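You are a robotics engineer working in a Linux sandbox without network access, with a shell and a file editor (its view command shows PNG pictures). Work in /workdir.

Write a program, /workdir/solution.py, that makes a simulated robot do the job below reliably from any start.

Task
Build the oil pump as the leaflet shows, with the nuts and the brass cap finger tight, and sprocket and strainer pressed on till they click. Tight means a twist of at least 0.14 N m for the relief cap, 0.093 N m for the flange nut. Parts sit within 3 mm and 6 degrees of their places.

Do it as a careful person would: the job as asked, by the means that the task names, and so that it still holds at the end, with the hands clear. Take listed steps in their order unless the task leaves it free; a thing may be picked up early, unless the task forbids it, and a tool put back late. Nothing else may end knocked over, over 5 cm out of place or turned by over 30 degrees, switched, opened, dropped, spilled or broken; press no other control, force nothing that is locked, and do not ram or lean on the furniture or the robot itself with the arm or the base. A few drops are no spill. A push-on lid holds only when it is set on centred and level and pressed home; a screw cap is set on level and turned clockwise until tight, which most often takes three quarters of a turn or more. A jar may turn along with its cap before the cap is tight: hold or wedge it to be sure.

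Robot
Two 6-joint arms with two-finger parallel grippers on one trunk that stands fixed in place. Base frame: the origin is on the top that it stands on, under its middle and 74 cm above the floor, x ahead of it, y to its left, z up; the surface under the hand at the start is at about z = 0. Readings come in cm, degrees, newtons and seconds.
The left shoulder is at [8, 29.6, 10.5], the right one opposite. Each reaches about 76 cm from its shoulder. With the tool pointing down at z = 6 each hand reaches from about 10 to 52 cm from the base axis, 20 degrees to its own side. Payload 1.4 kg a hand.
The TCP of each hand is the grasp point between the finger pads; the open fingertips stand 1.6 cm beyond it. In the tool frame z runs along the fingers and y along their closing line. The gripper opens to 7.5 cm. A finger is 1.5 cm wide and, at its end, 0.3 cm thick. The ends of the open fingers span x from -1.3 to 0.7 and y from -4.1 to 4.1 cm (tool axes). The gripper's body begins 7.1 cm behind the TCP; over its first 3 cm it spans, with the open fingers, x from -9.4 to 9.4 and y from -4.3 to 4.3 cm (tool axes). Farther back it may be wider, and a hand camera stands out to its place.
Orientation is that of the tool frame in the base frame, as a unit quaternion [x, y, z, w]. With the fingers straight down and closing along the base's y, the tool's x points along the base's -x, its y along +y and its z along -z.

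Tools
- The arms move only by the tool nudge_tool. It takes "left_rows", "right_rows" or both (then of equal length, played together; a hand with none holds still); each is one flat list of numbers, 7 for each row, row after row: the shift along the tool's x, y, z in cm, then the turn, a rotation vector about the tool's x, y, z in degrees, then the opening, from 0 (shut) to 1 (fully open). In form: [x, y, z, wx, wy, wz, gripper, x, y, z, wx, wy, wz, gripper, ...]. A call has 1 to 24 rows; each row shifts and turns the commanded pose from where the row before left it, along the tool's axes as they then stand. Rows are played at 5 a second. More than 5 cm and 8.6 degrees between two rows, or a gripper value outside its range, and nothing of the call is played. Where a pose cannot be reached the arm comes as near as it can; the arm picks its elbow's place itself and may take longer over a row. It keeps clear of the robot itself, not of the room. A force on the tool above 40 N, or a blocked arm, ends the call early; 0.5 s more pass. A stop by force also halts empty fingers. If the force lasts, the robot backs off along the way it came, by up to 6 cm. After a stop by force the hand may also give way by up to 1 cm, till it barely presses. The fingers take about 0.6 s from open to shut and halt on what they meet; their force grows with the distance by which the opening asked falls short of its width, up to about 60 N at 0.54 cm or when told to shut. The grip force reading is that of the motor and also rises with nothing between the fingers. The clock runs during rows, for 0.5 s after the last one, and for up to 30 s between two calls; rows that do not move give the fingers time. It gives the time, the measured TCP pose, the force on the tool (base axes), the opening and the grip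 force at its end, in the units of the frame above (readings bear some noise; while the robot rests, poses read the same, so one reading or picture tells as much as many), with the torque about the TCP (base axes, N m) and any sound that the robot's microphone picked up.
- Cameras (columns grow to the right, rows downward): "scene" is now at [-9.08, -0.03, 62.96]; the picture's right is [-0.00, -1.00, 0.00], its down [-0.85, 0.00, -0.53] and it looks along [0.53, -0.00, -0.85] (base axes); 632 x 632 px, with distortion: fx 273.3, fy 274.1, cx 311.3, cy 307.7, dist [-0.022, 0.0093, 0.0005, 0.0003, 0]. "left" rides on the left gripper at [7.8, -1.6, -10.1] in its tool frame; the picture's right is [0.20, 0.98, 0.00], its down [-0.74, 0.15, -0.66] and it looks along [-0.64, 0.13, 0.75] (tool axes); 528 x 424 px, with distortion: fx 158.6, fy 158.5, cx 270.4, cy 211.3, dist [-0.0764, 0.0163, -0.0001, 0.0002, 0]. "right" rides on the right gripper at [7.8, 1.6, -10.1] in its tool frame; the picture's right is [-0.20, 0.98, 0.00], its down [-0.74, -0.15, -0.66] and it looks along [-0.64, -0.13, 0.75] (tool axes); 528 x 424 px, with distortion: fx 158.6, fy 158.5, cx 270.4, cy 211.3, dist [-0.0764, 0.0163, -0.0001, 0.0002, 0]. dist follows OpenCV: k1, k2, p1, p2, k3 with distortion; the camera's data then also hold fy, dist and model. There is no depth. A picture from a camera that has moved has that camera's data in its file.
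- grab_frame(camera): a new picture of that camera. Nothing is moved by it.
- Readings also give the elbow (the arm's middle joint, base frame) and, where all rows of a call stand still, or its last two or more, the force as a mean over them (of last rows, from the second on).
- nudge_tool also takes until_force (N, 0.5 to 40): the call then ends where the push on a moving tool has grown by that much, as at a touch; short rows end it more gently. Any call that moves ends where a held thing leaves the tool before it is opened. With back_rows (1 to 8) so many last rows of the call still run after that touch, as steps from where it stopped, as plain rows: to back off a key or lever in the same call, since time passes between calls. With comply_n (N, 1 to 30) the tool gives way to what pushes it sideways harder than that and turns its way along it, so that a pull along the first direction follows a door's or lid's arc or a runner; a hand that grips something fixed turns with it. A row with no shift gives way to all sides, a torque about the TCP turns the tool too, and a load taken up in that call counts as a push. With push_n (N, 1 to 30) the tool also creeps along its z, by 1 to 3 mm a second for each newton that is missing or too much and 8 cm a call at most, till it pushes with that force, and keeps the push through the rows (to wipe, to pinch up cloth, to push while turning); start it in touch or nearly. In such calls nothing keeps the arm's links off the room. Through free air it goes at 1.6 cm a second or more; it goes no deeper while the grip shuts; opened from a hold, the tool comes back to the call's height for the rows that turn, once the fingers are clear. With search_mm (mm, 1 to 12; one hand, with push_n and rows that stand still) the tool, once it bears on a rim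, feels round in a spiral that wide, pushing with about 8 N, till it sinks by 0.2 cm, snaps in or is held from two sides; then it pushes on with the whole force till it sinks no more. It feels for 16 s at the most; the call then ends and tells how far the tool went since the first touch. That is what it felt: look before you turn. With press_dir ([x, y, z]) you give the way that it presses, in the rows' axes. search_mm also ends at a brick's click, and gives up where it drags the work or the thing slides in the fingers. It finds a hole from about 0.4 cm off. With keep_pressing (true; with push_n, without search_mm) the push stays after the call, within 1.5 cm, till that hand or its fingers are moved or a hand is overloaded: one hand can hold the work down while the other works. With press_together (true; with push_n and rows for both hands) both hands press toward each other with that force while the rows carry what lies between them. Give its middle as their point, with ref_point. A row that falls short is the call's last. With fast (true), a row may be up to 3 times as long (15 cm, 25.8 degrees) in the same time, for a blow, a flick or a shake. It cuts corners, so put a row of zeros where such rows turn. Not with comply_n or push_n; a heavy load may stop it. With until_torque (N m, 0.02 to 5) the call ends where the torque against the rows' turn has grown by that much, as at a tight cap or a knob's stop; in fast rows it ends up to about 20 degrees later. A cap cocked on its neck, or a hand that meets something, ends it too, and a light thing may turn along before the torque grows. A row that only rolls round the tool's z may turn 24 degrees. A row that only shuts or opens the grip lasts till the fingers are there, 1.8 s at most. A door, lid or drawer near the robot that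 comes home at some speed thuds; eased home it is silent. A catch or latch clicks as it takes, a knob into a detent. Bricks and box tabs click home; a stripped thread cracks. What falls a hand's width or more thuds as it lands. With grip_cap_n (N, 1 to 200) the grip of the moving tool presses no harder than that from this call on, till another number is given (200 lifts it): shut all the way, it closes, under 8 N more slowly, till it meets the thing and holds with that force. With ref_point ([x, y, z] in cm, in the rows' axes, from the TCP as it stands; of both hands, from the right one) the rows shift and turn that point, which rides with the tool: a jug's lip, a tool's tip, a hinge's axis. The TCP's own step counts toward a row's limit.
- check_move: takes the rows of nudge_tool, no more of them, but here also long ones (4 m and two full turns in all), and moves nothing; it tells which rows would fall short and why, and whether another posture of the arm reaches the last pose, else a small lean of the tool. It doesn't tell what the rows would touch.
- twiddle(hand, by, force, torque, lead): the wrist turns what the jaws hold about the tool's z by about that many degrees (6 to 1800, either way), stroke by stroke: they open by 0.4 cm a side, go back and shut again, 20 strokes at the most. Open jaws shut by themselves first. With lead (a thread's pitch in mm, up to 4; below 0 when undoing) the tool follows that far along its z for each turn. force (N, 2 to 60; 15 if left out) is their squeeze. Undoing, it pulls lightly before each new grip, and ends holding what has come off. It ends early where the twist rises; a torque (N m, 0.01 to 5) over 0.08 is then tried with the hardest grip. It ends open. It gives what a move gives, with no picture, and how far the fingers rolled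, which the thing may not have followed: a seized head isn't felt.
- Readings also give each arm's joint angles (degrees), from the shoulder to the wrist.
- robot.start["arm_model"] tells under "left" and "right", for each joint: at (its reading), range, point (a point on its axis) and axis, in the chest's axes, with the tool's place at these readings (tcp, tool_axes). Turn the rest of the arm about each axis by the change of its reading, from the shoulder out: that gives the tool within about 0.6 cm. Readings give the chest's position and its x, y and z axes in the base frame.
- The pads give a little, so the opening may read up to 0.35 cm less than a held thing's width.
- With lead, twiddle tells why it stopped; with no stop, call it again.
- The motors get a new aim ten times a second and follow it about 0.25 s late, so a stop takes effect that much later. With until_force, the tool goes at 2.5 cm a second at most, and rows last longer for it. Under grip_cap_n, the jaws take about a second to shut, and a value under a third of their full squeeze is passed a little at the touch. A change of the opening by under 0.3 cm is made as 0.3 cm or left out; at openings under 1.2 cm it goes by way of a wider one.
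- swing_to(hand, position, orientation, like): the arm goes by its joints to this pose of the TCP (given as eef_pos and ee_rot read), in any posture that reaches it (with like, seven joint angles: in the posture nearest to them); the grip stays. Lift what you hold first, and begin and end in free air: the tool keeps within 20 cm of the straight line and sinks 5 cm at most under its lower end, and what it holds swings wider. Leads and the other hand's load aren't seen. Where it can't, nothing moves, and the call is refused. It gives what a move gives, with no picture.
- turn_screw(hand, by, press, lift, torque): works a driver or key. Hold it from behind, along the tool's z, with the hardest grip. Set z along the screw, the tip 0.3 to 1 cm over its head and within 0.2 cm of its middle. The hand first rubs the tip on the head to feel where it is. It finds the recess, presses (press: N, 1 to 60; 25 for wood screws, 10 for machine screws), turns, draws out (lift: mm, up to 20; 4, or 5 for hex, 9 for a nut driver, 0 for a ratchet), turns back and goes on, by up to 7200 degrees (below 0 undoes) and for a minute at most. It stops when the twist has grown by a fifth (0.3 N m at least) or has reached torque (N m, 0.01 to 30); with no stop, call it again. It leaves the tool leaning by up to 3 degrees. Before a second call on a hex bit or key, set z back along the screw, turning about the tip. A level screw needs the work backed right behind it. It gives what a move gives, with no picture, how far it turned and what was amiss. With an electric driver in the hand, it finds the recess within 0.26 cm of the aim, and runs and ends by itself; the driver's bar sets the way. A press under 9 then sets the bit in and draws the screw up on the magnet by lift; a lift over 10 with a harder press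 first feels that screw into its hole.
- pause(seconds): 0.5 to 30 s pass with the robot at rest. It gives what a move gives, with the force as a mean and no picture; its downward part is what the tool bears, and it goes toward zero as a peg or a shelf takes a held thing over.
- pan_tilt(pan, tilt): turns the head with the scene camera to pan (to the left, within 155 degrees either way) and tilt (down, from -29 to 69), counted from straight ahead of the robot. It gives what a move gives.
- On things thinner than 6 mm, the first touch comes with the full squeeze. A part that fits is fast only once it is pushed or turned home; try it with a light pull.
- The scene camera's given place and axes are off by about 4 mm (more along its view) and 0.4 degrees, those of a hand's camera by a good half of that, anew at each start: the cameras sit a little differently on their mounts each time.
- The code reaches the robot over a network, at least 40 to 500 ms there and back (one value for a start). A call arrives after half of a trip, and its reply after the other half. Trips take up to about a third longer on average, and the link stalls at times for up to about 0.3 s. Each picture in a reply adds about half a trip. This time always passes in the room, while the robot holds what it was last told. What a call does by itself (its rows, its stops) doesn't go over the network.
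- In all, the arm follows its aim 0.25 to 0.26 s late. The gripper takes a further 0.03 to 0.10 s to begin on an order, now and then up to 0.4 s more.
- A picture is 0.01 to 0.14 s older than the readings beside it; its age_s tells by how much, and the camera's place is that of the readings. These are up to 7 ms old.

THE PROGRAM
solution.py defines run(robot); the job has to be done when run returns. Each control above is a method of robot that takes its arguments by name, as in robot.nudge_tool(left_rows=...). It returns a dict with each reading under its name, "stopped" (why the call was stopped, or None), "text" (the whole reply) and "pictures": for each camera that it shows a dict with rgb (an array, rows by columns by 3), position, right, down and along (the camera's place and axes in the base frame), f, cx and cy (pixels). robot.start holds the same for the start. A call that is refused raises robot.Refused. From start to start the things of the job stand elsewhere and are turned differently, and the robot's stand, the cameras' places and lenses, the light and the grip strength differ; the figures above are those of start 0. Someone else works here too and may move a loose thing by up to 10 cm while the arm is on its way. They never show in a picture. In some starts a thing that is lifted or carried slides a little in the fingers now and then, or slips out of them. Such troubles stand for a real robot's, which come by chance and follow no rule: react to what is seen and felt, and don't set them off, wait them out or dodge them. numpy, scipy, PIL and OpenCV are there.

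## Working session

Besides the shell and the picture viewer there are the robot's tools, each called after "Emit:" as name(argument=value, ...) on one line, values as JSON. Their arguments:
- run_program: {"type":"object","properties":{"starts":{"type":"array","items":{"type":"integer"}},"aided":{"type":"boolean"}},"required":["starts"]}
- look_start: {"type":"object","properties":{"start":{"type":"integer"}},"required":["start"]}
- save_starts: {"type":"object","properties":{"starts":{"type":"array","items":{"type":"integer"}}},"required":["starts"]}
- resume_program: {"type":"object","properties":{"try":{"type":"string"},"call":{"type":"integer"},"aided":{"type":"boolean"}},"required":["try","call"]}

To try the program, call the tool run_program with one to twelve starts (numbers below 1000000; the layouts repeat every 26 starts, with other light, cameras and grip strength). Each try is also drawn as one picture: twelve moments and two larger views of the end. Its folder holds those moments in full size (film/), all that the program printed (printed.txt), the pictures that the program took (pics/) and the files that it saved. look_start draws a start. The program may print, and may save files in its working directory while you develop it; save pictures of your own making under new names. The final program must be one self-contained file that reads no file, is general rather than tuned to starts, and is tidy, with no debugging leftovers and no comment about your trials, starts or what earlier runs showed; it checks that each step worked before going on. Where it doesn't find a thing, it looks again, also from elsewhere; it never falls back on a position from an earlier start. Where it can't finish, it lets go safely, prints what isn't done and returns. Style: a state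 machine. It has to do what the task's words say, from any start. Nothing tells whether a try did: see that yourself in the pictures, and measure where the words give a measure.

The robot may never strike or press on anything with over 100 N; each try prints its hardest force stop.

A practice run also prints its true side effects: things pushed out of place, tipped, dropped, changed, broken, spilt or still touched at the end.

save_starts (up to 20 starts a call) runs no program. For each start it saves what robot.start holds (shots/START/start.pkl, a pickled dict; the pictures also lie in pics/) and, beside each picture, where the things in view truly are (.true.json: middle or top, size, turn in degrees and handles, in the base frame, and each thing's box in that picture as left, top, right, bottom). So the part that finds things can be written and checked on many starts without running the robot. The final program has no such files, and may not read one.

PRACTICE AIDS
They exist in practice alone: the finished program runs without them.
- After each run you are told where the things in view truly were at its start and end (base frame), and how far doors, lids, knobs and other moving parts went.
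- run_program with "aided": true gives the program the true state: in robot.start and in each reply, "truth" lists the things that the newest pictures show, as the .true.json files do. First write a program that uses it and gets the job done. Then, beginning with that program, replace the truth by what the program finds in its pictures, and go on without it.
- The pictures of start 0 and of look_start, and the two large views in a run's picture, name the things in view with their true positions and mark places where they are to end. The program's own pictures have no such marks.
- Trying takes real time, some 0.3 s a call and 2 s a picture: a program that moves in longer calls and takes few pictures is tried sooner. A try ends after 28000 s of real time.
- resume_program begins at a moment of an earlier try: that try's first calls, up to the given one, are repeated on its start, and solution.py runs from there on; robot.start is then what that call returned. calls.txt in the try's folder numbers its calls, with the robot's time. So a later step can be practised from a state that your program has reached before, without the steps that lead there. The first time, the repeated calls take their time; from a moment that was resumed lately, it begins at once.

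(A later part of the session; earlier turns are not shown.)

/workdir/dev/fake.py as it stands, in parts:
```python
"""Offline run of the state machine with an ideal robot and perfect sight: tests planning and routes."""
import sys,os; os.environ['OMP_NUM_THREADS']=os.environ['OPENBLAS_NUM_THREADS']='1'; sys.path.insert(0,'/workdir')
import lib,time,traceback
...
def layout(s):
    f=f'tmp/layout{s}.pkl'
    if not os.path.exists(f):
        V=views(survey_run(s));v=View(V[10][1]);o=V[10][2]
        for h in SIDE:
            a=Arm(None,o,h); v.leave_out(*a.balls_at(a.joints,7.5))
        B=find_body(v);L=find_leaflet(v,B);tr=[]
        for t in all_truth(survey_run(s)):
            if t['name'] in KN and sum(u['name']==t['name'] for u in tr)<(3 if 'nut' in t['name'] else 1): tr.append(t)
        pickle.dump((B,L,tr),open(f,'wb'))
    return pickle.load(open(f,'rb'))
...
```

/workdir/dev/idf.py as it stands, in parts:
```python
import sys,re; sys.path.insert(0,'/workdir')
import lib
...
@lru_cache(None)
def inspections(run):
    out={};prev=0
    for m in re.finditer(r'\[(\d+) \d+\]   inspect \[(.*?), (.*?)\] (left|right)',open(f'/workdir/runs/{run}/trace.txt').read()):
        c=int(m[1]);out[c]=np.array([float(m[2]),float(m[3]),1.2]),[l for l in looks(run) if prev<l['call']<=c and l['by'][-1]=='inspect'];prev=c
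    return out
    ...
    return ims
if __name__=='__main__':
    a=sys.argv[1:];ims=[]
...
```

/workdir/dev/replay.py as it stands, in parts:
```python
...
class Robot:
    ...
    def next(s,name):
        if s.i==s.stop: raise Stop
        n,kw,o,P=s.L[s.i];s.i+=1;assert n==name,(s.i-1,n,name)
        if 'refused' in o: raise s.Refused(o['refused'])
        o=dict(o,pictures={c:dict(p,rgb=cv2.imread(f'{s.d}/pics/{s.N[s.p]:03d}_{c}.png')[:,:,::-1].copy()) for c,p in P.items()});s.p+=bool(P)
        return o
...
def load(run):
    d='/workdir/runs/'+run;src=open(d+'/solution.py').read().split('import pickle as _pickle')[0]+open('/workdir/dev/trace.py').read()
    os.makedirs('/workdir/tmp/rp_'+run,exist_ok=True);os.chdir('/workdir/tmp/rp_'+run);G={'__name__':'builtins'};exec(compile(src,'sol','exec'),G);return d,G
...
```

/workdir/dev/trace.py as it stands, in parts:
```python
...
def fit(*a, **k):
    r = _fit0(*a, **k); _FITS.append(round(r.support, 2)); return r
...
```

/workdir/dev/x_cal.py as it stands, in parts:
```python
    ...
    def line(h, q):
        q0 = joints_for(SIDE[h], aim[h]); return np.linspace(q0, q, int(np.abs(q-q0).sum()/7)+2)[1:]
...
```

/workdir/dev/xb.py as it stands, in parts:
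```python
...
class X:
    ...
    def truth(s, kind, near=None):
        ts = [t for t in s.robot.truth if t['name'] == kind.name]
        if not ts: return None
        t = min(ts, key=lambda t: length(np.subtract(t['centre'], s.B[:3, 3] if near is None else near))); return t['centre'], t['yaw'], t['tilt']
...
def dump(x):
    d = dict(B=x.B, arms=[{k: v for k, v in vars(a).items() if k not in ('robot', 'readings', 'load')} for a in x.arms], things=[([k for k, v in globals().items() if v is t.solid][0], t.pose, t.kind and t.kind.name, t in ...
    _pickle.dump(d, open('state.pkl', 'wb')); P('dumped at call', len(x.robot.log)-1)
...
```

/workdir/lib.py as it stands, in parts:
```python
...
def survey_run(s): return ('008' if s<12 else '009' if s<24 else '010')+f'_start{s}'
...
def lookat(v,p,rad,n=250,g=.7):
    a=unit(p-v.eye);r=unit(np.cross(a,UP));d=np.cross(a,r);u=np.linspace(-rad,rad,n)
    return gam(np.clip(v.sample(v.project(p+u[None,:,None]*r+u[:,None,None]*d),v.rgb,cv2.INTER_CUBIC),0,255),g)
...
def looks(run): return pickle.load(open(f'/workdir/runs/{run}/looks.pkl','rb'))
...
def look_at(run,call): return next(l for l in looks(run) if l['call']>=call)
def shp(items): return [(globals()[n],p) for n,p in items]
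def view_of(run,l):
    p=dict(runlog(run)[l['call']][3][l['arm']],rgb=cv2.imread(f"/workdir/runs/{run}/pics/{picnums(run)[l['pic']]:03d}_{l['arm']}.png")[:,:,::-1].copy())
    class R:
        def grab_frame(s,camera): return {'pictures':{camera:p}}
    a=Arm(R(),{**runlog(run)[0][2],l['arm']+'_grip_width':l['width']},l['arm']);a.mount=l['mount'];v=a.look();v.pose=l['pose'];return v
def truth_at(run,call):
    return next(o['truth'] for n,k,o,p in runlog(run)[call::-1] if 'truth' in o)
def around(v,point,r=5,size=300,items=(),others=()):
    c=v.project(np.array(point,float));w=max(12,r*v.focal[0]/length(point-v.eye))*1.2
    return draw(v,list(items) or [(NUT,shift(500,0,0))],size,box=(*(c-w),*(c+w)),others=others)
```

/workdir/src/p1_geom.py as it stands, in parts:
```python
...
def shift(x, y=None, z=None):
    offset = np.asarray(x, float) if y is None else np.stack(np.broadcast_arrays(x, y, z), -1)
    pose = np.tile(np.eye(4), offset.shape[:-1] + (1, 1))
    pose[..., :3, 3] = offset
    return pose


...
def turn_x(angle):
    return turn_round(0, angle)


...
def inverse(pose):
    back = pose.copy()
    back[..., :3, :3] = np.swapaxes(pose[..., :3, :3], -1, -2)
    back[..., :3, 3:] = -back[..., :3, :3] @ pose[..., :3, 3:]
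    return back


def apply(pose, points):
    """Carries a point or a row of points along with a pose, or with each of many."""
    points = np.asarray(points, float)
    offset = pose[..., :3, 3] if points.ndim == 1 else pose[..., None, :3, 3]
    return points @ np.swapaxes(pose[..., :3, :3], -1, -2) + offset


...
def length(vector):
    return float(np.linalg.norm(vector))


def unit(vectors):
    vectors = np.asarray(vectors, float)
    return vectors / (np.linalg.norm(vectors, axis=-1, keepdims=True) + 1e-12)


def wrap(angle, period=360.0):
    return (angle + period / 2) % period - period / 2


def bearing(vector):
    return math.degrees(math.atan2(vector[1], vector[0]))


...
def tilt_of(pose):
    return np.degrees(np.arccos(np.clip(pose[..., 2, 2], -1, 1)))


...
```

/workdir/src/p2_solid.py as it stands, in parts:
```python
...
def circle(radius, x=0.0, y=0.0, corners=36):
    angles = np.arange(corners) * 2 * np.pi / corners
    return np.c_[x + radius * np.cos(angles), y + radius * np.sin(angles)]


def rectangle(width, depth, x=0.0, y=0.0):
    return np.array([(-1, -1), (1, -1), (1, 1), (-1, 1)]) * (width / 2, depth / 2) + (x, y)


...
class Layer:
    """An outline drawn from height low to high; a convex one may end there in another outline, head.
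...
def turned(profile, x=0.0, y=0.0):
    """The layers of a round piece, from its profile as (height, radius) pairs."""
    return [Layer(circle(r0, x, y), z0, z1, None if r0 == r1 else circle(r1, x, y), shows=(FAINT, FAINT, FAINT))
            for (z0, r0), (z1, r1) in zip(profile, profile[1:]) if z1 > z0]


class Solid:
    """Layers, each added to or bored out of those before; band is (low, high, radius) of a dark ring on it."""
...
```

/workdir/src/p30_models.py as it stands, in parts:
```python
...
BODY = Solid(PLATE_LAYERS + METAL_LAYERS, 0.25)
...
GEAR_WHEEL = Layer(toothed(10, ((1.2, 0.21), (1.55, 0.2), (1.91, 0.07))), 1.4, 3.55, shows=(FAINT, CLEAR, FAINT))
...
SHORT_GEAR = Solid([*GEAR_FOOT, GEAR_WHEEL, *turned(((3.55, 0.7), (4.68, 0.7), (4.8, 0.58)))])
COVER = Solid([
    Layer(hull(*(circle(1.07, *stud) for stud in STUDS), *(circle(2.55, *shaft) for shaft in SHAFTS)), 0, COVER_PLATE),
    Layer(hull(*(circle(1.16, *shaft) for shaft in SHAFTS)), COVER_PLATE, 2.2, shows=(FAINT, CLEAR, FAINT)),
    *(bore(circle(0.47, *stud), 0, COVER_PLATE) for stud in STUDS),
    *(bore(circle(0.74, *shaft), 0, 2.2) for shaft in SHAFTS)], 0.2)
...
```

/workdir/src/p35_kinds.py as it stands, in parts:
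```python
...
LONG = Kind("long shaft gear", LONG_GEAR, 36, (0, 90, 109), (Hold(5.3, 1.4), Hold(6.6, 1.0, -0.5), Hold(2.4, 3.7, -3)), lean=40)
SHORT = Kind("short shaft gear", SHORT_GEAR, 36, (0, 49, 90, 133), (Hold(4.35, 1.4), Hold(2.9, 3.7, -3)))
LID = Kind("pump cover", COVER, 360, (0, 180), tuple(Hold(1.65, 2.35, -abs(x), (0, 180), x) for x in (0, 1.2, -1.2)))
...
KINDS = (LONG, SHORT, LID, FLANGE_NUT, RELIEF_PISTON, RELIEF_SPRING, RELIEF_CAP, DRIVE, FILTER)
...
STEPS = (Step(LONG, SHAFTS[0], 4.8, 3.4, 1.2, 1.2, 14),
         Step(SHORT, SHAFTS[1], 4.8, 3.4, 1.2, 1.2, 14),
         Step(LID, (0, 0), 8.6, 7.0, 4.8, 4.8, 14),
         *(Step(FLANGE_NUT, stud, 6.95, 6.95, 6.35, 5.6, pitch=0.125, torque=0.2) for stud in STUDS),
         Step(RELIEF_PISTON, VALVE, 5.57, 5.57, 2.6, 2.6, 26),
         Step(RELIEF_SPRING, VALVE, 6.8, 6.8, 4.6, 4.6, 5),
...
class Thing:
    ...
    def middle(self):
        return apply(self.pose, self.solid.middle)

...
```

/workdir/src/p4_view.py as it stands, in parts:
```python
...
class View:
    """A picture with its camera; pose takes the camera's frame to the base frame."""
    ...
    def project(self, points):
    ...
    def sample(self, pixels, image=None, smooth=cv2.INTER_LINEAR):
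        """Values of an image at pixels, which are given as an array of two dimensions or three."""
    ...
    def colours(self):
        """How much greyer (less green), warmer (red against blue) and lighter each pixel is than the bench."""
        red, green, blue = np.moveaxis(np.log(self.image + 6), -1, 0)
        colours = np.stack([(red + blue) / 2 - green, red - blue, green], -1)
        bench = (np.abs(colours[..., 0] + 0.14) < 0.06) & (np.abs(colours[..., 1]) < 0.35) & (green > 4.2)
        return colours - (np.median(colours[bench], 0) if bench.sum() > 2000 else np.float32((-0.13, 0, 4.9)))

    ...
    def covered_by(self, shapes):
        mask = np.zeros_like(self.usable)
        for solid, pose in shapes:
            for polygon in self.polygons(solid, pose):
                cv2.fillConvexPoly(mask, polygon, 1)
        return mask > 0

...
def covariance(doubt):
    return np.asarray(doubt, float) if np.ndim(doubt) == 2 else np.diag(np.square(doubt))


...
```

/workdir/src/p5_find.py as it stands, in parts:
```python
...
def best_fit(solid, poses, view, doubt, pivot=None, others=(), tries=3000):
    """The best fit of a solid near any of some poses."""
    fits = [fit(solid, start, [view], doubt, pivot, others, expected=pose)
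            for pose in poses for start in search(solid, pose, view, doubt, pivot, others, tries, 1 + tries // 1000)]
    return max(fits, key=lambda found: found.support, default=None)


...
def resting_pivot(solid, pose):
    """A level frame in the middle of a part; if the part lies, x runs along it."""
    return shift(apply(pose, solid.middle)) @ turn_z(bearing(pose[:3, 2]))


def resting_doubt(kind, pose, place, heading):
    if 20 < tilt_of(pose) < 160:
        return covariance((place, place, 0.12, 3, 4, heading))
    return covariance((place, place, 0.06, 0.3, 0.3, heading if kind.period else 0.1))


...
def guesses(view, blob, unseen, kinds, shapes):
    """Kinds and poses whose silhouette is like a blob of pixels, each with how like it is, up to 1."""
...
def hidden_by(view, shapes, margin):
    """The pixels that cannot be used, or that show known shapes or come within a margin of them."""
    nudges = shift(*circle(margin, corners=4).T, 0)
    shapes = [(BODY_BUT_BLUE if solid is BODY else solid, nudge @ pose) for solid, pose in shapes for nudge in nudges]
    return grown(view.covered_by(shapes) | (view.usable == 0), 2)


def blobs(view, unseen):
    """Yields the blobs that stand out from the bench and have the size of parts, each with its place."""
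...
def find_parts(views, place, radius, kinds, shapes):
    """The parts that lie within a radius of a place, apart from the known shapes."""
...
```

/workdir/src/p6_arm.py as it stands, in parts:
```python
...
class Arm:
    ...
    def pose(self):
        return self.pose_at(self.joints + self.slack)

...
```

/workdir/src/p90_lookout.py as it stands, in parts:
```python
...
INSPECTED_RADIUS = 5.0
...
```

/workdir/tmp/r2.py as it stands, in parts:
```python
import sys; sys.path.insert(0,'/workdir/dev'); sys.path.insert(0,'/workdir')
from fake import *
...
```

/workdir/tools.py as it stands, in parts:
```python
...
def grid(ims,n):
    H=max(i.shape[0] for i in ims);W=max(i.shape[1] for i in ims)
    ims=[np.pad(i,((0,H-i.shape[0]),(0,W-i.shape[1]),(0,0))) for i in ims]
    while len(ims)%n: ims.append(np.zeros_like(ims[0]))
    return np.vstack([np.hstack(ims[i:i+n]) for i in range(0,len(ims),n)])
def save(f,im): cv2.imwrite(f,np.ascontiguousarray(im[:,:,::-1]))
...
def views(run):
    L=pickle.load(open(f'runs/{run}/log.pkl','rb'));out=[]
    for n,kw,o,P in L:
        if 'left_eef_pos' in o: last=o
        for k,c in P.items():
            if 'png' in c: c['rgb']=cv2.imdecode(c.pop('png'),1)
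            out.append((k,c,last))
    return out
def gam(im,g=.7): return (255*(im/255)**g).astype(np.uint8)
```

```bash
cd /workdir && cat > dev/ev.py <<'E'
"""ev.py PATTERN... : find_parts on all logged inspections against the truth."""
import sys,os; os.environ['OMP_NUM_THREADS']=os.environ['OPENBLAS_NUM_THREADS']='1'; sys.path.insert(0,'/workdir'); sys.path.insert(0,'/workdir/dev')
from idf import *
import time
cv2.setNumThreads(1)
def short(n): return n.split()[0 if 'gear' in n else -1]
def one(a):
    run,call=a;place,ls=inspections(run)[call];kinds=[k for k in KINDS if any(s.kind is k for s in STEPS[-ls[0]['todo']:])]
    vs=[view_of(run,l) for l in ls];sh=shp(ls[-1]['fixed']);t0=time.time()
    ps=find_parts(vs,place,INSPECTED_RADIUS,kinds,sh);dt=time.time()-t0
    fx=[apply(p,s.middle) for s,p in sh if any(s is k.solid for k in KINDS)]
    tr=[t for l in ls for t in truth_at(run,l['call']) if t['name'] in [k.name for k in kinds] and not (t['centre'][2]>4 and any(length(f-t['centre'])<2 for f in fx))]
    tr=[t for i,t in enumerate(tr) if not any(u['name']==t['name'] and length(np.subtract(u['centre'],t['centre']))<.5 for u in tr[:i])]
    ok=lambda p,t: p.kind.name==t['name'] and length(p.middle-t['centre'])<2.2 and (abs(tilt_of(p.pose)-t['tilt'])<25 or 'spring' in t['name']) and (p.kind is not LID or abs(wrap(bearing(p.pose[:3,0])-t['yaw']))<15)
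    near=[t for t in tr if length((t['centre']-place)[:2])<3.5]
    miss=[f"MISS {short(t['name'])}{np.round(t['centre'][:2]).astype(int)}t{t['tilt']}" for t in near if not any(ok(p,t) for p in ps)]
    false=[f"FALSE {short(p.kind.name)}{p.middle[:2].round().astype(int)}t{tilt_of(p.pose):.0f}s{p.support:.2f}" for p in ps if not any(ok(p,t) for t in tr)]
    return run,call,len(vs),len(near),miss,false,dt
if __name__=='__main__':
    from multiprocessing import Pool
    jobs=[]
    if sys.argv[1]=='bad': jobs=pickle.load(open('tmp/bad.pkl','rb'))
    for pat in sys.argv[1:]:
        for d in sorted(glob.glob(f'runs/{pat}*/looks.pkl')):
            run=d.split('/')[1];seen=[]
            for c,(p,ls) in inspections(run).items():
                if ls and not any(length(ls[0]['pose'][:3,3]-e)<1.5 for e in seen): jobs.append((run,c));seen.append(ls[0]['pose'][:3,3])
    R=Pool(2).map(one,jobs,4);last=None
    for run,call,nv,n,m,f,dt in R:
        if m or f: print(('\n'+run+':') if run!=last else '',f'{call}/{nv}',*m,*f,end=';');last=run
    print('\n',len(R),'inspections',sum(r[3] for r in R),'near',sum(len(r[4]) for r in R),'missed',sum(len(r[5]) for r in R),'false',round(sum(r[6] for r in R)),'s')
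    if sys.argv[1]!='bad': pickle.dump([r[:2] for r in R if r[4] or r[5]],open('tmp/bad.pkl','wb'))
E
time python3 dev/ev.py 019 020
```

```text
019_start2: 167/2 MISS short[22  0]t133 FALSE short[22  0]t46s0.79;
019_start6: 199/2 MISS cover[29 13]t0 FALSE cover[30  9]t0s0.33 FALSE piston[30 16]t89s0.35;
020_start52: 54/2 FALSE cover[44 -2]t0s0.36; 93/1 MISS long[15 24]t0; 220/2 FALSE piston[32 -5]t93s0.42;
020_start53: 42/2 MISS strainer[60 10]t76; 64/2 MISS cover[31 23]t0 FALSE cover[28 25]t0s0.32; 106/2 MISS strainer[60 10]t76; 120/2 FALSE short[58  8]t88s0.41; 122/1 FALSE piston[30 -7]t90s0.35; 1300/2 MISS strainer[60 10]t76; 1314/2 MISS strainer[60 10]t76; 1337/2 MISS strainer[60 10]t76;
020_start59: 42/2 FALSE short[ 53 -13]t97s0.36;
020_start63: 50/2 MISS long[38 42]t0 FALSE short[38 42]t0s0.74; 85/2 MISS cover[ 8 53]t0 FALSE cover[ 5 51]t0s0.31 FALSE piston[ 9 55]t90s0.39;
020_start71: 64/1 MISS strainer[26 56]t76;
020_start77: 52/2 FALSE piston[47  1]t94s0.32; 61/1 MISS short[55 34]t0; 183/2 MISS cover[72  8]t0; 193/2 MISS cover[72  8]t0; 218/1 FALSE piston[ 24 -21]t90s0.37 FALSE piston[ 27 -17]t91s0.42; 231/2 FALSE cover[76 14]t0s0.38; 235/2 MISS cover[77 13]t0 FALSE cover[75 11]t0s0.37; 242/2 MISS cover[77 13]t0 FALSE cover[76 14]t0s0.39 FALSE piston[72 13]t86s0.40;
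 429 inspections 232 near 17 missed 19 false 700 s
real	5m59.026s
user	11m43.971s
sys	0m4.493s
```

```bash
cd /workdir && python3 dev/idf.py 019_start2 167 019_start6 199 020_start52 54 93 020_start53 42 64 106 1300 020_start63 50 85 020_start71 64 020_start77 183 | cut -c1-230
```

```text
019_start2 167 [21, 21] [('short shaft gear', array([22.1,  0.2,  2. ]), 0.79)]
    [('short shaft gear', 49, 0.88, [0.79, 0.8], 560, 32.2), ('short shaft gear', 49, 0.86, [0.79, 0.8], 560, 30.4), ('short shaft gear', 49, 0.82, [0.79, 0.8], 558, 27.7)]
019_start6 199 [20, 20] [('pump cover', array([29.8,  9.4,  1.1]), 0.33), ('relief piston', array([29.9, 15.7,  0.7]), 0.35)]
    [('pump cover', 0, 0.82, [0.33, 0.33], 846, 3.6), ('oil strainer', 76, 0.59, [0.37, 0.43], 372, 2.0), ('relief piston', 90, 0.62, [0.41, 0.31], 264, 0.5)]
020_start52 54 [20, 20] [('pump cover', array([43.9, -1.8,  2.7]), 0.36)]
    [('pump cover', 0, 0.66, [0.32, 0.42], 353, 1.8), ('oil strainer', 76, 0.7, [0.3], 125, -0.0), ('oil strainer', 76, 0.66, [0.38, 0.21], 194, -0.0)]
020_start52 93 [20] []
    []
020_start53 42 [20, 20] []
    [('relief piston', 0, 0.48, [0.29], 134, -0.0), ('long shaft gear', 109, 0.53, [0.29], 289, -0.1), ('relief piston', 90, 0.68, [0.28], 151, -0.1)]
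020_start53 64 [20, 20] [('pump cover', array([28.4, 25.3,  1.1]), 0.32)]
    [('pump cover', 0, 0.66, [0.32, 0.32], 805, 1.4), ('oil strainer', 88, 0.52, [0.33, 0.35], 611, 1.0), ('long shaft gear', 109, 0.48, [0.29], 240, -0.1)]
020_start53 106 [20, 20] []
    [('long shaft gear', 109, 0.5, [0.28], 127, -0.1), ('drive sprocket', 180, 0.51, [0.29], 124, -0.1), ('short shaft gear', 49, 0.5, [0.27], 162, -0.2)]
020_start53 1300 [20, 20] []
    [('oil strainer', 76, 0.38, [0.0], 0, -0.0)]
020_start63 50 [20, 20] [('short shaft gear', array([38. , 41.6,  2.4]), 0.74)]
    [('short shaft gear', 0, 0.88, [0.72, 0.77], 552, 28.3), ('long shaft gear', 0, 0.82, [0.74, 0.78], 594, 27.6), ('short shaft gear', 133, 0.86, [0.49, 0.38], 481, 7.4)]
020_start63 85 [20, 20] [('pump cover', array([ 5. , 50.5,  1.1]), 0.31), ('relief piston', array([ 9.3, 55.2,  0.7]), 0.39)]
    [('pump cover', 0, 0.77, [0.33, 0.3], 841, 1.4), ('relief piston', 90, 0.74, [0.37, 0.42], 283, 1.4), ('oil strainer', 76, 0.59, [0.39, 0.31], 489, 1.0)]
020_start71 64 [20] []
    []
020_start77 183 [23, 22] []
    [('pump cover', 180, 0.66, [0.3], 323, -0.1), ('oil strainer', 76, 0.64, [0.29], 258, -0.2), ('oil strainer', 180, 0.52, [0.27], 246, -0.3)]
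```

View /workdir/tmp/v.png

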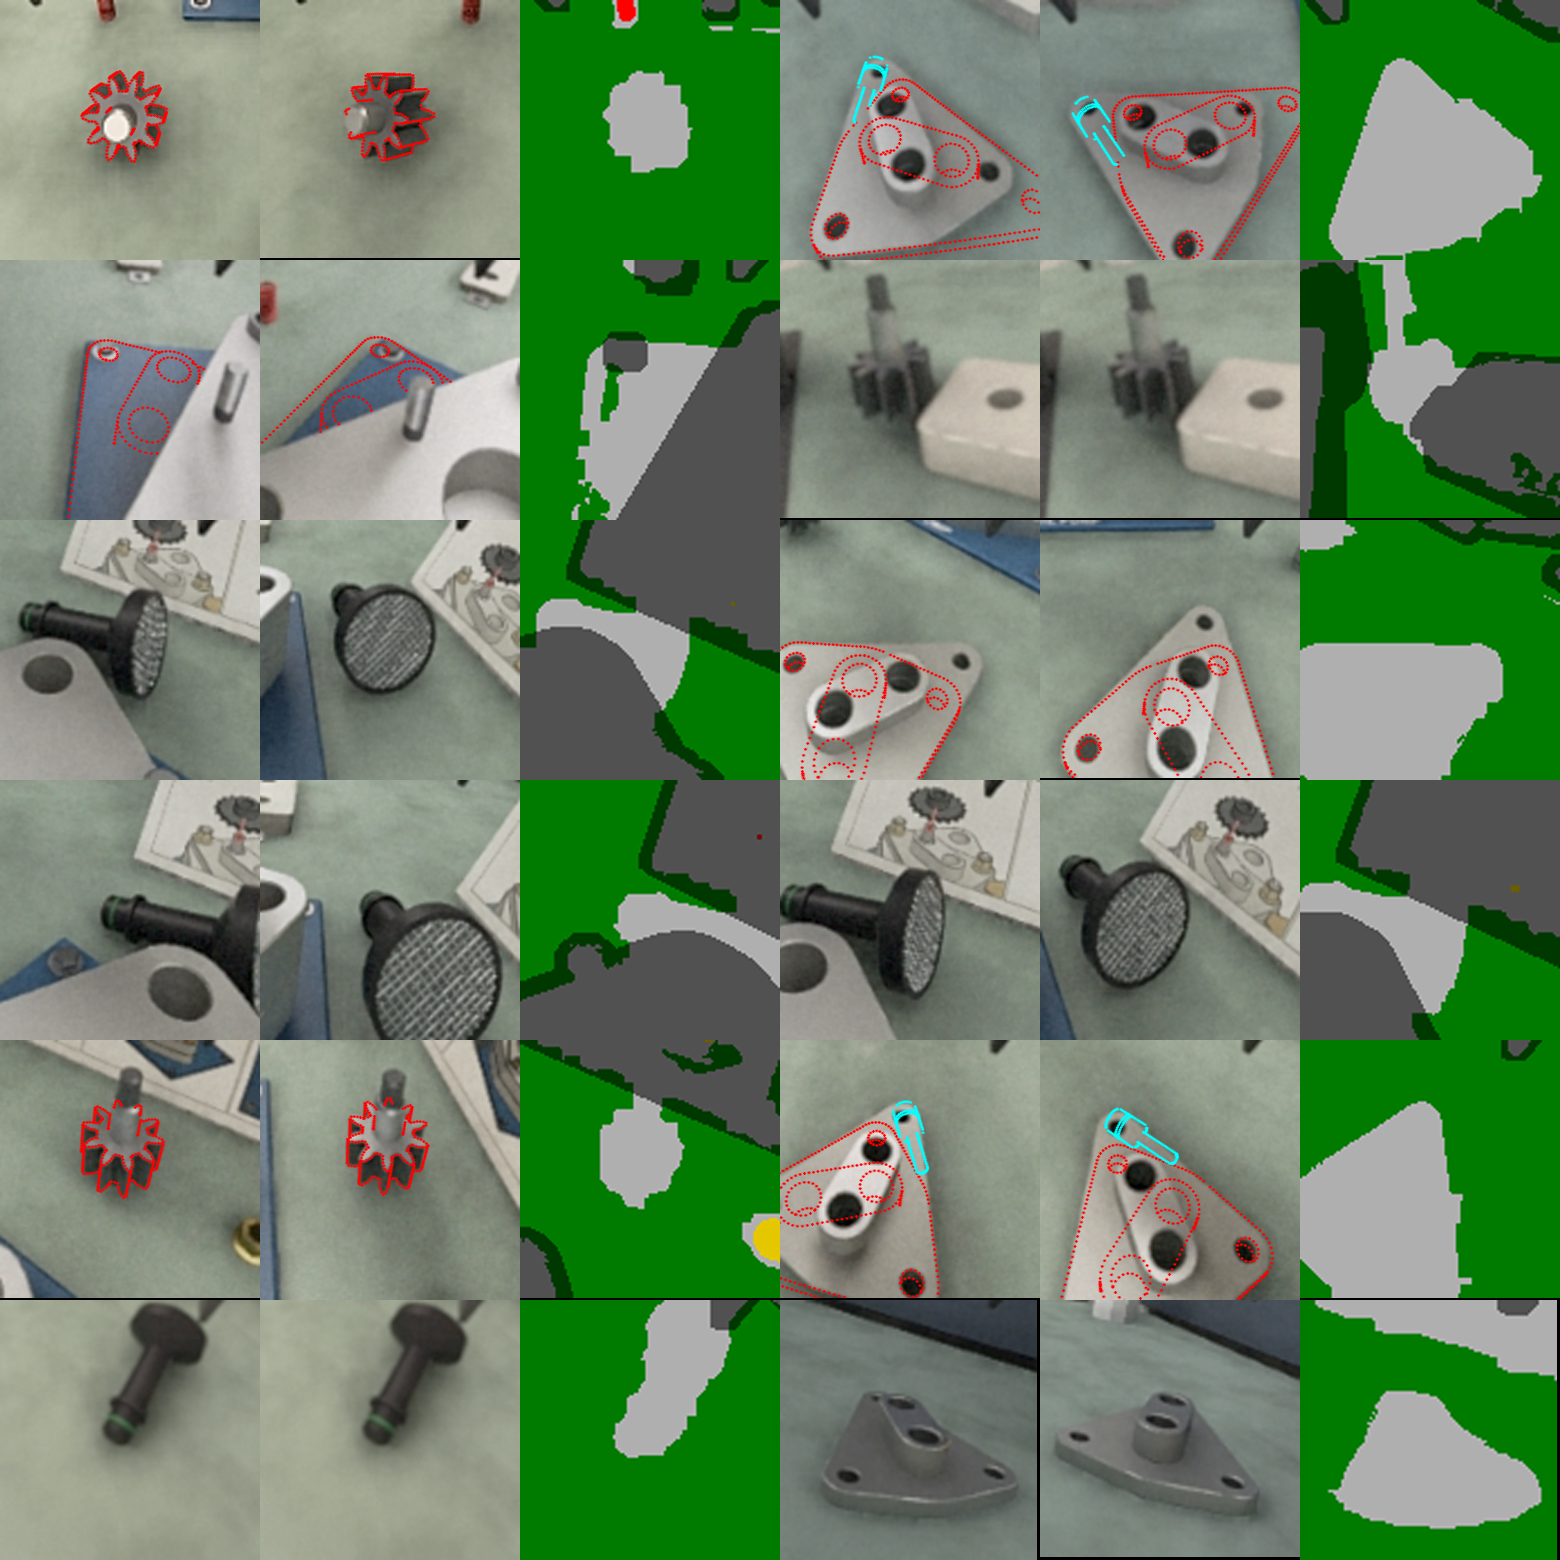

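```bash
cd /workdir && cat > tmp/d.py <<'E'
import sys; sys.path.insert(0,'dev')
from idf import *
ims=[]
for run,call in (('019_start6',199),('020_start53',64),('020_start63',85),('020_start77',183)):
    place,ls=inspections(run)[call];v=view_of(run,ls[0]);sh=shp(ls[-1]['fixed']);un=hidden_by(v,sh,.35)
    b=next(b for b,s in blobs(v,un) if length((s-place)[:2])<5)
    t=[t for t in truth_at(run,ls[0]['call']) if 'cover' in t['name']][0]
    g=guesses(v,b,un,[LID],sh)
    print(t['centre'],t['yaw'],[(round(float(x[0]),2),round(float(tilt_of(x[2]))),round(bearing(x[2][:3,0])),apply(x[2],COVER.middle)[:2].round(1).tolist()) for x in g])
    v.rgb=v.rgb.copy();v.rgb[b]//=2
    ims.append(around(v,place,12,380,[(COVER,g[0][2])]))
save('tmp/v.png',grid(ims,4))
E
python3 - < tmp/d.py; grep -h "seated\|height" runs/019_start2/trace.txt | sed -n 3,6p | cut -c1-200
```

```text
[28.6, 12.8, 1.1] -113.0 [(0.82, 0, 132, [30.1, 10.2]), (0.81, 0, 0, [28.1, 11.0]), (0.78, 180, 12, [27.7, 10.1]), (0.76, 180, 132, [29.8, 9.5])]
[31.3, 22.6, 1.1] 113.0 [(0.66, 0, -12, [28.8, 24.8]), (0.62, 180, -12, [28.3, 24.8])]
[7.6, 52.8, 1.1] -110.0 [(0.8, 0, 132, [7.6, 50.1]), (0.77, 0, 0, [5.3, 51.2]), (0.77, 180, 132, [7.7, 49.5]), (0.72, 180, 0, [5.2, 50.7])]
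[72.5, 7.7, 1.1] -176.0 [(0.72, 0, -48, [69.6, 8.8]), (0.65, 0, 72, [70.3, 6.5]), (0.75, 180, -48, [67.6, 9.5]), (0.69, 180, 72, [67.8, 7.6]), (0.66, 180, -72, [67.9, 9.9])]
[205 275]    height 1.4 1.36 ('T', [40.6, 6.7, 3.8], 139.0, 178)
[211 284]    height 1.37 1.31 ('T', [40.6, 6.7, 3.8], 138.0, 180)
[215 289]    seated [0.75, 0.75] (157, 1.22, [-0.0, 0.01, -0.17, -0.07, 0.01, -0.4]) ('T', [40.6, 6.7, 3.8], 138.0, 180)
[258 341]    height 4.84 4.78 ('T', [42.4, 8.5, 6.0], -135.0, 1)
```

View /workdir/tmp/v.png

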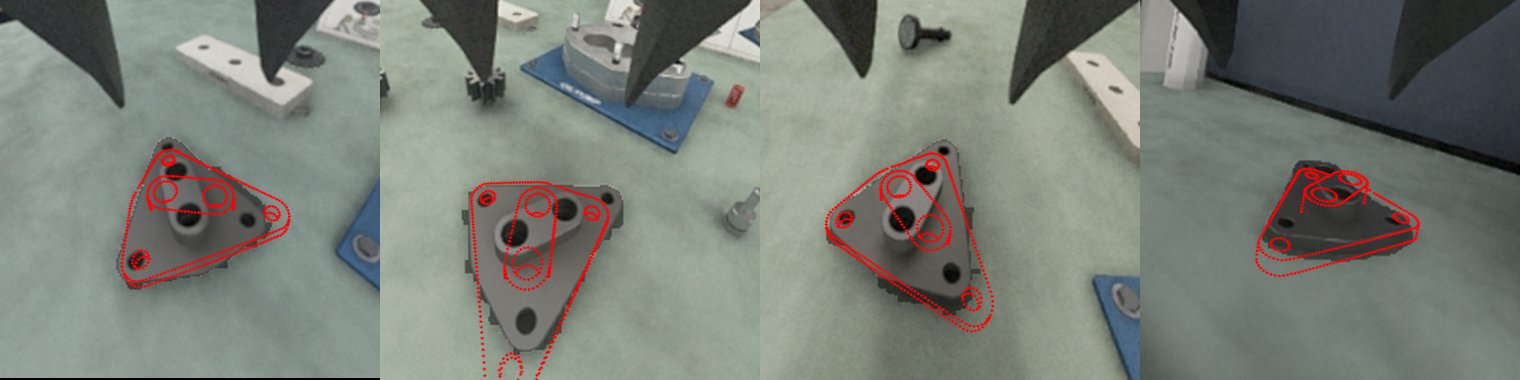

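```bash
cd /workdir && cat > tmp/d.py <<'E'
from lib import *
import re
ims=[]
for run in ('019_start2','019_start6','020_start62','020_start59'):
    tr=open(f'runs/{run}/trace.txt').read()
    c=[int(x) for x in re.findall(r'\[(\d+) \d+\] == TAKE short',tr)][-1];c2=[int(x) for x in re.findall(r'\[(\d+) \d+\] == CHECK short',tr)][-1]
    for l in ([l for l in looks(run) if l['call']>c][1],look_at(run,c2+1)):
        v=view_of(run,l);t=[t for t in truth_at(run,l['call']) if 'short' in t['name']][0]
        p=[p for n,p in l['loose']+l['fixed'] if n=='SHORT_GEAR'][0]
        ims.append(lookat(v,apply(p,SHORT_GEAR.middle),3,380));cv2.putText(ims[-1],f"{run} t{t['tilt']}",(3,14),0,.5,(255,255,0))
print(t)
save('tmp/v.png',grid(ims,4))
E
python3 - < tmp/d.py
```

```text
{'name': 'short shaft gear', 'centre': [39.0, -16.6, 3.8], 'size': [3.8, 3.6, 4.8], 'yaw': 175.0, 'tilt': 180, 'foot_top_z': [1.4, 6.2]}
```

View /workdir/tmp/v.png

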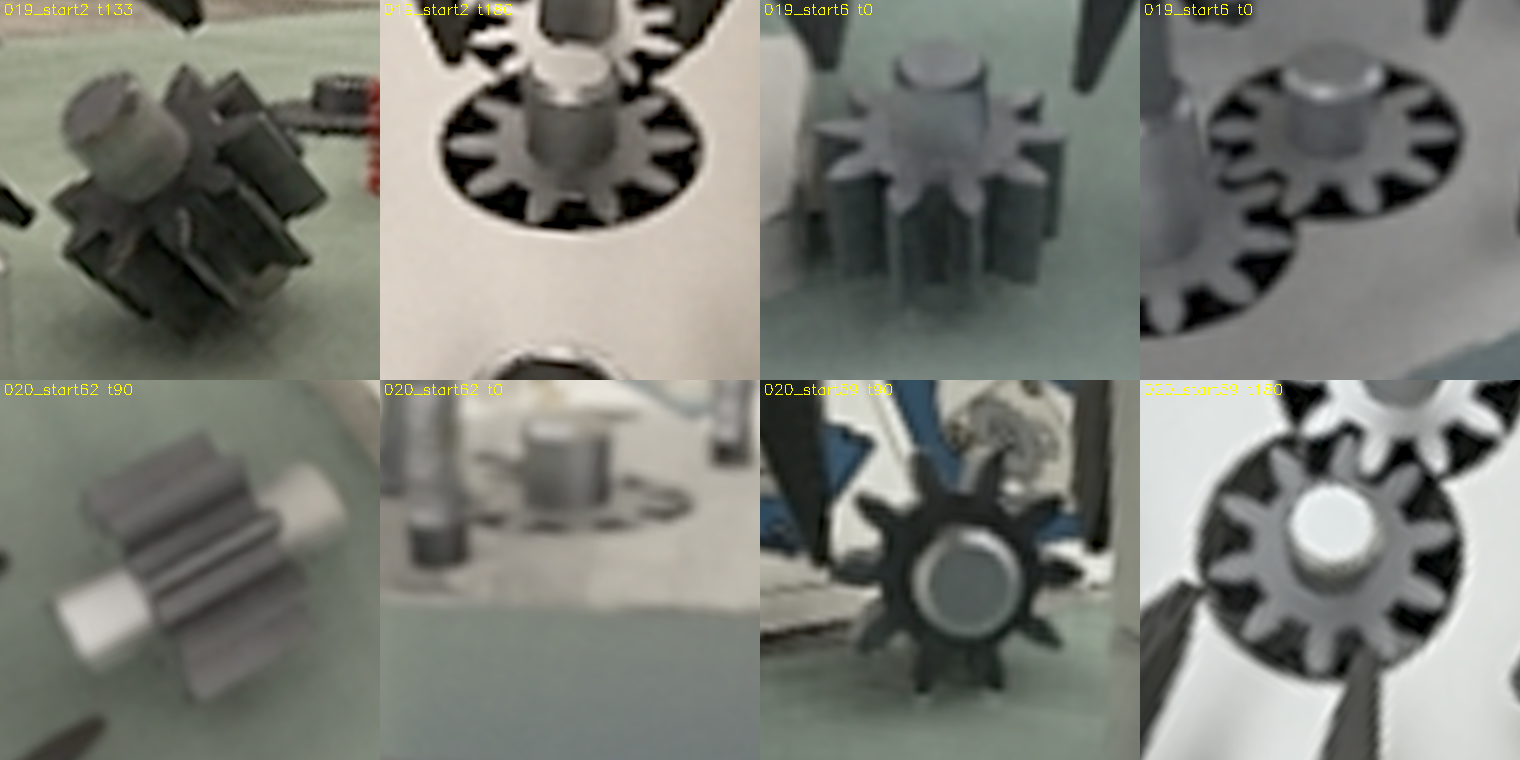

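```bash
cd /workdir && cat > tmp/sg.py <<'E'
from lib import *
import re
cases=[]
for d in sorted(glob.glob('runs/019*/looks.pkl')+glob.glob('runs/020*/looks.pkl')):
    run=d.split('/')[1];L=looks(run)
    for i,l in enumerate(L[:-2]):
        if l['by'][-1] not in ('inspect','take'): continue
        ps=[p for n,p in L[i+(2 if l['by'][-1]=='inspect' else 0)]['loose'] if n=='SHORT_GEAR']
        t=[t for t in truth_at(run,l['call']) if 'short' in t['name']]
        if not ps or not t or length(apply(ps[0],SHORT_GEAR.middle)-t[0]['centre'])>1.5 or length(l['pose'][:3,3]-t[0]['centre'])>23: continue
        v=view_of(run,l);p=ps[0];sh=shp(l['fixed'])
        f=best_fit(SHORT_GEAR,[p],v,resting_doubt(SHORT,p,.3,5)+covariance((0,0,.1,1,1,0)),resting_pivot(SHORT_GEAR,p),sh)
        if f.support<.5 or f.count<150: continue
        cases.append((run,l['call'],f.pose,t[0]))
pickle.dump(cases,open('tmp/sg.pkl','wb'));print(len(cases))
for run,c,p,t in cases:
    if t['tilt']>5: print(run,c,t['tilt'],t['yaw'],round(float(tilt_of(p))),round(bearing(p[:3,2])),end=' | ')
E
python3 - < tmp/sg.py; grep -n "short\|SETBACK" runs/020_start59/trace.txt | head -8 | cut -c1-170;  grep -A1 "CHECK short" runs/020_start70/trace.txt
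```

```text
125
019_start2 42 90 138.0 91 -132 | 019_start2 44 90 138.0 89 -133 | 019_start2 135 90 138.0 90 -133 | 019_start2 137 90 138.0 89 -134 | 019_start2 139 90 138.0 90 -132 | 019_start2 141 90 138.0 90 -132 | 019_start2 165 133 -160.0 46 -136 | 019_start2 167 133 -160.0 46 -135 | 019_start2 169 133 -160.0 46 -134 | 019_start2 171 133 -160.0 46 -134 | 019_start9 408 90 64.0 90 154 | 020_start59 46 90 -131.0 89 140 | 020_start59 48 90 -131.0 89 138 | 020_start59 140 90 -131.0 89 140 | 020_start59 145 90 -131.0 87 140 | 020_start59 147 90 -131.0 90 139 | 020_start59 149 90 -131.0 89 139 | 020_start59 151 90 -131.0 88 137 | 020_start62 49 90 88.0 89 178 | 020_start62 51 90 88.0 89 178 | 020_start62 130 90 88.0 88 178 | 020_start62 132 90 88.0 88 -179 | 020_start70 68 90 -88.0 89 -177 | 020_start70 70 90 -88.0 90 -178 | 020_start70 106 90 -88.0 96 174 | 020_start70 152 90 -88.0 89 -178 | 020_start70 154 90 -88.0 89 -178 | 020_start70 172 90 -88.0 90 -178 | 020_start70 174 90 -88.0 89 -178 | 020_start70 202 90 -88.0 89 -177 | 020_start70 323 90 -88.0 88 -177 | 020_start70 325 90 -88.0 90 -177 | 020_start70 569 90 -94.0 90 176 | 020_start70 571 90 -94.0 90 175 | 020_start70 574 90 -94.0 95 175 | 020_start70 576 90 -94.0 95 176 | 020_start70 666 90 -95.0 89 174 | 020_start70 669 90 -95.0 94 174 | 020_start70 671 90 -95.0 94 174 | 8:[42 56]   inspect [52.0, -11.0] right [('short shaft gear', [53.07, -13.0, 1.95], 97, 0.36)]
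11:[48 68]   inspect [53.0, -18.0] right [('short shaft gear', [54.03, -18.24, 1.86], 89, 0.56)]
40:[138 217] == SEARCH short shaft gear
41:[138 217] == INSPECT short shaft gear
43:[140 221] !! SETBACK Setback there is no short shaft gear to be gripped where it was seen []
44:[140 221] == RECOVER short shaft gear
45:[143 224] == SEARCH short shaft gear
46:[143 224] == INSPECT short shaft gear
[739 1228] == CHECK short shaft gear
[740 1228]    seated [0.8, 0.81] None ('T', [39.0, 38.4, 3.6], 9.0, 0)
```

```bash
cd /workdir && cat > tmp/sg2.py <<'E'
from lib import *
cases=pickle.load(open('tmp/sg.pkl','rb'))
def gear(a,b,w=1.08):
    wh=Layer(GEAR_WHEEL.outline,2.5-w,2.5+w,shows=GEAR_WHEEL.shows)
    return Solid([*turned(((2.5-a,.58),(2.62-a,.7),(2.5-w,.7))),wh,*turned(((2.5+w,.7),(2.38+b,.7),(2.5+b,.58)))])
G=gear(2.5,2.3);FL=shift(0,0,5.0)@turn_x(180)
up=[];last=None
for run,c,p,t in cases:
    l=look_at(run,c);v=view_of(run,l);sh=shp(l['fixed'])
    if run in('019_start2','020_start59'): p=p@FL
    piv=resting_pivot(G,p);s=[]
    for q in (p,p@FL):
        f=fit(G,q,[v],(.1,.1,.1,2,2,2),piv,sh,(2,1.5,1.5));s.append(f.support)
    ang=np.degrees(np.arccos(abs(unit(v.eye-apply(p,G.middle))@p[:3,2])))
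    if t['tilt']>5: print(('\n'+run) if run!=last else '',f'{c} d{length(v.eye-p[:3,3]):.0f} a{ang:.0f} {100*(s[0]-s[1]):.1f}',end=' |');last=run
    else: up.append(round(100*(s[0]-s[1]),1))
print('\n',sorted(up))
E
python3 - < tmp/sg2.py
```

```text
019_start2 42 d18 a59 4.8 | 44 d19 a77 7.2 | 135 d19 a59 6.0 | 137 d20 a77 4.4 | 139 d14 a25 3.6 | 141 d12 a18 3.7 | 165 d18 a16 -1.3 | 167 d18 a39 -0.1 | 169 d16 a45 4.4 | 171 d14 a49 8.0 |
019_start9 408 d20 a87 -1.7 |
020_start59 46 d19 a66 4.9 | 48 d19 a53 6.0 | 140 d19 a58 6.0 | 145 d19 a67 4.8 | 147 d19 a52 6.9 | 149 d16 a12 -0.4 | 151 d14 a6 0.2 |
020_start62 49 d21 a54 5.4 | 51 d21 a62 4.1 | 130 d21 a68 2.8 | 132 d21 a87 3.1 |
020_start70 68 d21 a56 6.8 | 70 d24 a77 -2.3 | 106 d20 a86 4.5 | 152 d21 a57 3.1 | 154 d19 a53 2.8 | 172 d20 a60 5.3 | 174 d23 a50 2.4 | 202 d20 a89 2.7 | 323 d20 a87 10.8 | 325 d21 a12 -3.5 | 569 d20 a70 4.5 | 571 d21 a59 7.9 | 574 d17 a85 3.7 | 576 d15 a85 3.0 | 666 d21 a56 6.8 | 669 d17 a86 -1.2 | 671 d15 a85 5.2 |
 [-0.1, 0.5, 0.5, 1.1, 1.2, 1.2, 1.2, 1.4, 1.6, 1.6, 1.8, 1.9, 1.9, 2.0, 2.1, 2.1, 2.2, 2.2, 2.2, 2.2, 2.3, 2.3, 2.3, 2.3, 2.6, 2.6, 2.6, 2.6, 2.9, 2.9, 2.9, 2.9, 2.9, 3.0, 3.0, 3.1, 3.1, 3.1, 3.2, 3.3, 3.3, 3.3, 3.4, 3.4, 3.5, 3.5, 3.6, 3.6, 3.6, 3.6, 3.8, 3.8, 3.9, 3.9, 3.9, 4.0, 4.1, 4.2, 4.2, 4.2, 4.3, 4.3, 4.4, 4.4, 4.5, 4.5, 4.5, 4.6, 4.7, 4.8, 4.9, 5.2, 5.4, 5.4, 5.5, 5.8, 5.8, 6.0, 6.1, 6.2, 6.4, 6.7, 7.2, 8.1, 8.2, 9.7]
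```

```bash
cd /workdir && cat > tmp/d.py <<'E'
import sys; sys.path.insert(0,'dev')
from idf import *
ims=[];ms=[]
for run,call in (('020_start52',93),('020_start52',54),('020_start77',218)):
    place,ls=inspections(run)[call];v=view_of(run,ls[0]);sh=shp(ls[-1]['fixed']);m=hidden_by(v,sh,.35)
    ims.append(gam(v.rgb[:270],.7)[::-1,::-1].copy());ms.append((np.array([(150,150,150),(220,180,0),(255,0,0),(0,90,0)],np.uint8)[v.foreground]//(1+2*m[...,None])).astype(np.uint8)[:270][::-1,::-1].copy())
    if call==54:
        B=[p for s,p in sh if s is BODY][0];pl=v.covered_by([(BODY,B)])&~m
        print(np.percentile(v.colours[pl],(5,25,50,75,95),axis=0).round(2))
save('tmp/v.png',grid(ims+ms,3))
E
python3 - < tmp/d.py
```

```text
[[ 0.04 -0.52 -0.94]
 [ 0.09 -0.46 -0.74]
 [ 0.11 -0.4  -0.52]
 [ 0.12 -0.33 -0.36]
 [ 0.13 -0.17 -0.21]]
```

View /workdir/tmp/v.png

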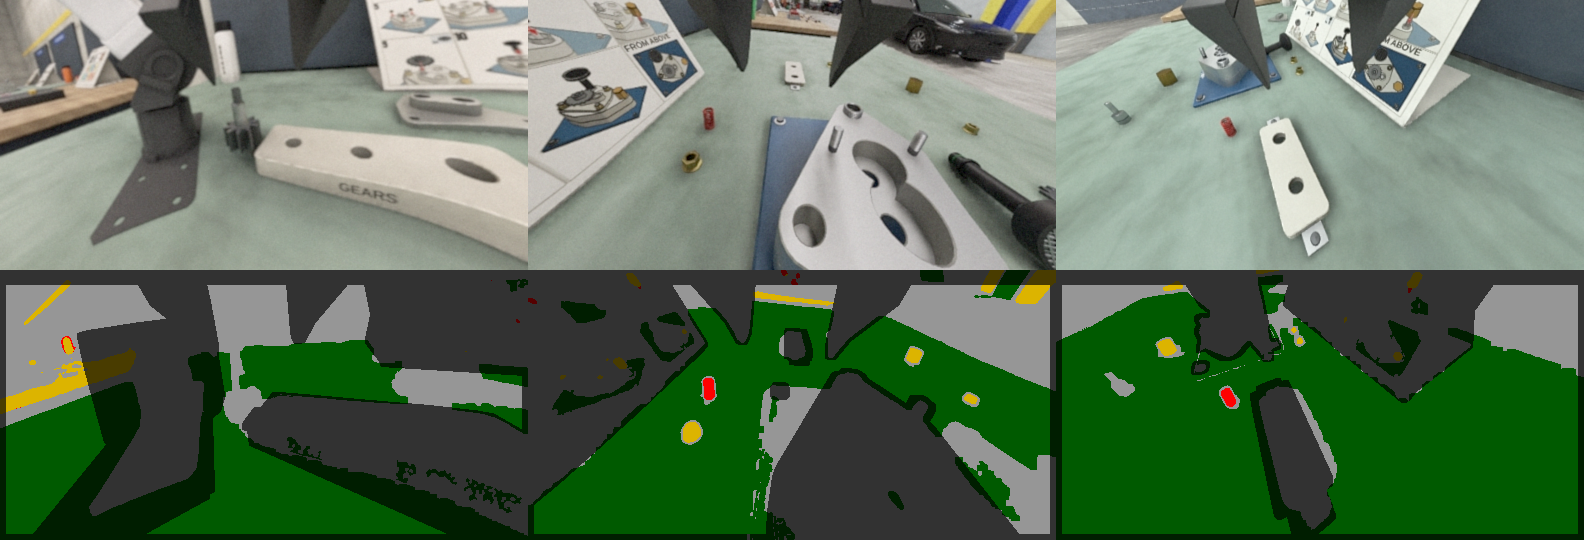

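```bash
cd /workdir && cat > tmp/d.py <<'E'
import sys; sys.path.insert(0,'dev')
from lib import *
ims=[]
for s in (0,1,2,3,4,7,11,13,19,22,24,25):
    B,L,tr=pickle.load(open(f'tmp/layout{s}.pkl','rb'));V=views(survey_run(s));v=View(V[10][1])
    x,y=np.meshgrid(np.arange(-85,85,.45),np.arange(60,-60,-.45));P=apply(B,np.c_[x.ravel(),y.ravel(),0*x.ravel()])
    im=gam(v.sample(v.project(P).reshape(*x.shape,2),v.rgb),.7).copy()
    px=lambda a,b:(int((a+85)/.45),int((60-b)/.45))
    cv2.rectangle(im,px(-56,35),px(56,-35),(255,0,0),1);cv2.line(im,px(-70,40),px(70,40),(255,255,0),1)
    for t in tr: cv2.circle(im,px(*apply(inverse(B),t['centre'])[:2]),2,(0,0,255),-1)
    cv2.putText(im,str(s),(3,14),0,.5,(255,255,0));ims.append(im)
save('tmp/v.png',grid(ims,4))
A=np.array([apply(inverse(B),t['centre'])[:2] for s in range(26) for B,L,tr in [pickle.load(open(f'tmp/layout{s}.pkl','rb'))] for t in tr]);print(np.sort(A,0)[[0,1,2,3,-4,-3,-2,-1]].round().T)
E
python3 - < tmp/d.py
```

```text
[[-47. -43. -43. -43.  40.  41.  43.  44.]
 [-32. -30. -25. -25.  20.  20.  21.  22.]]
```

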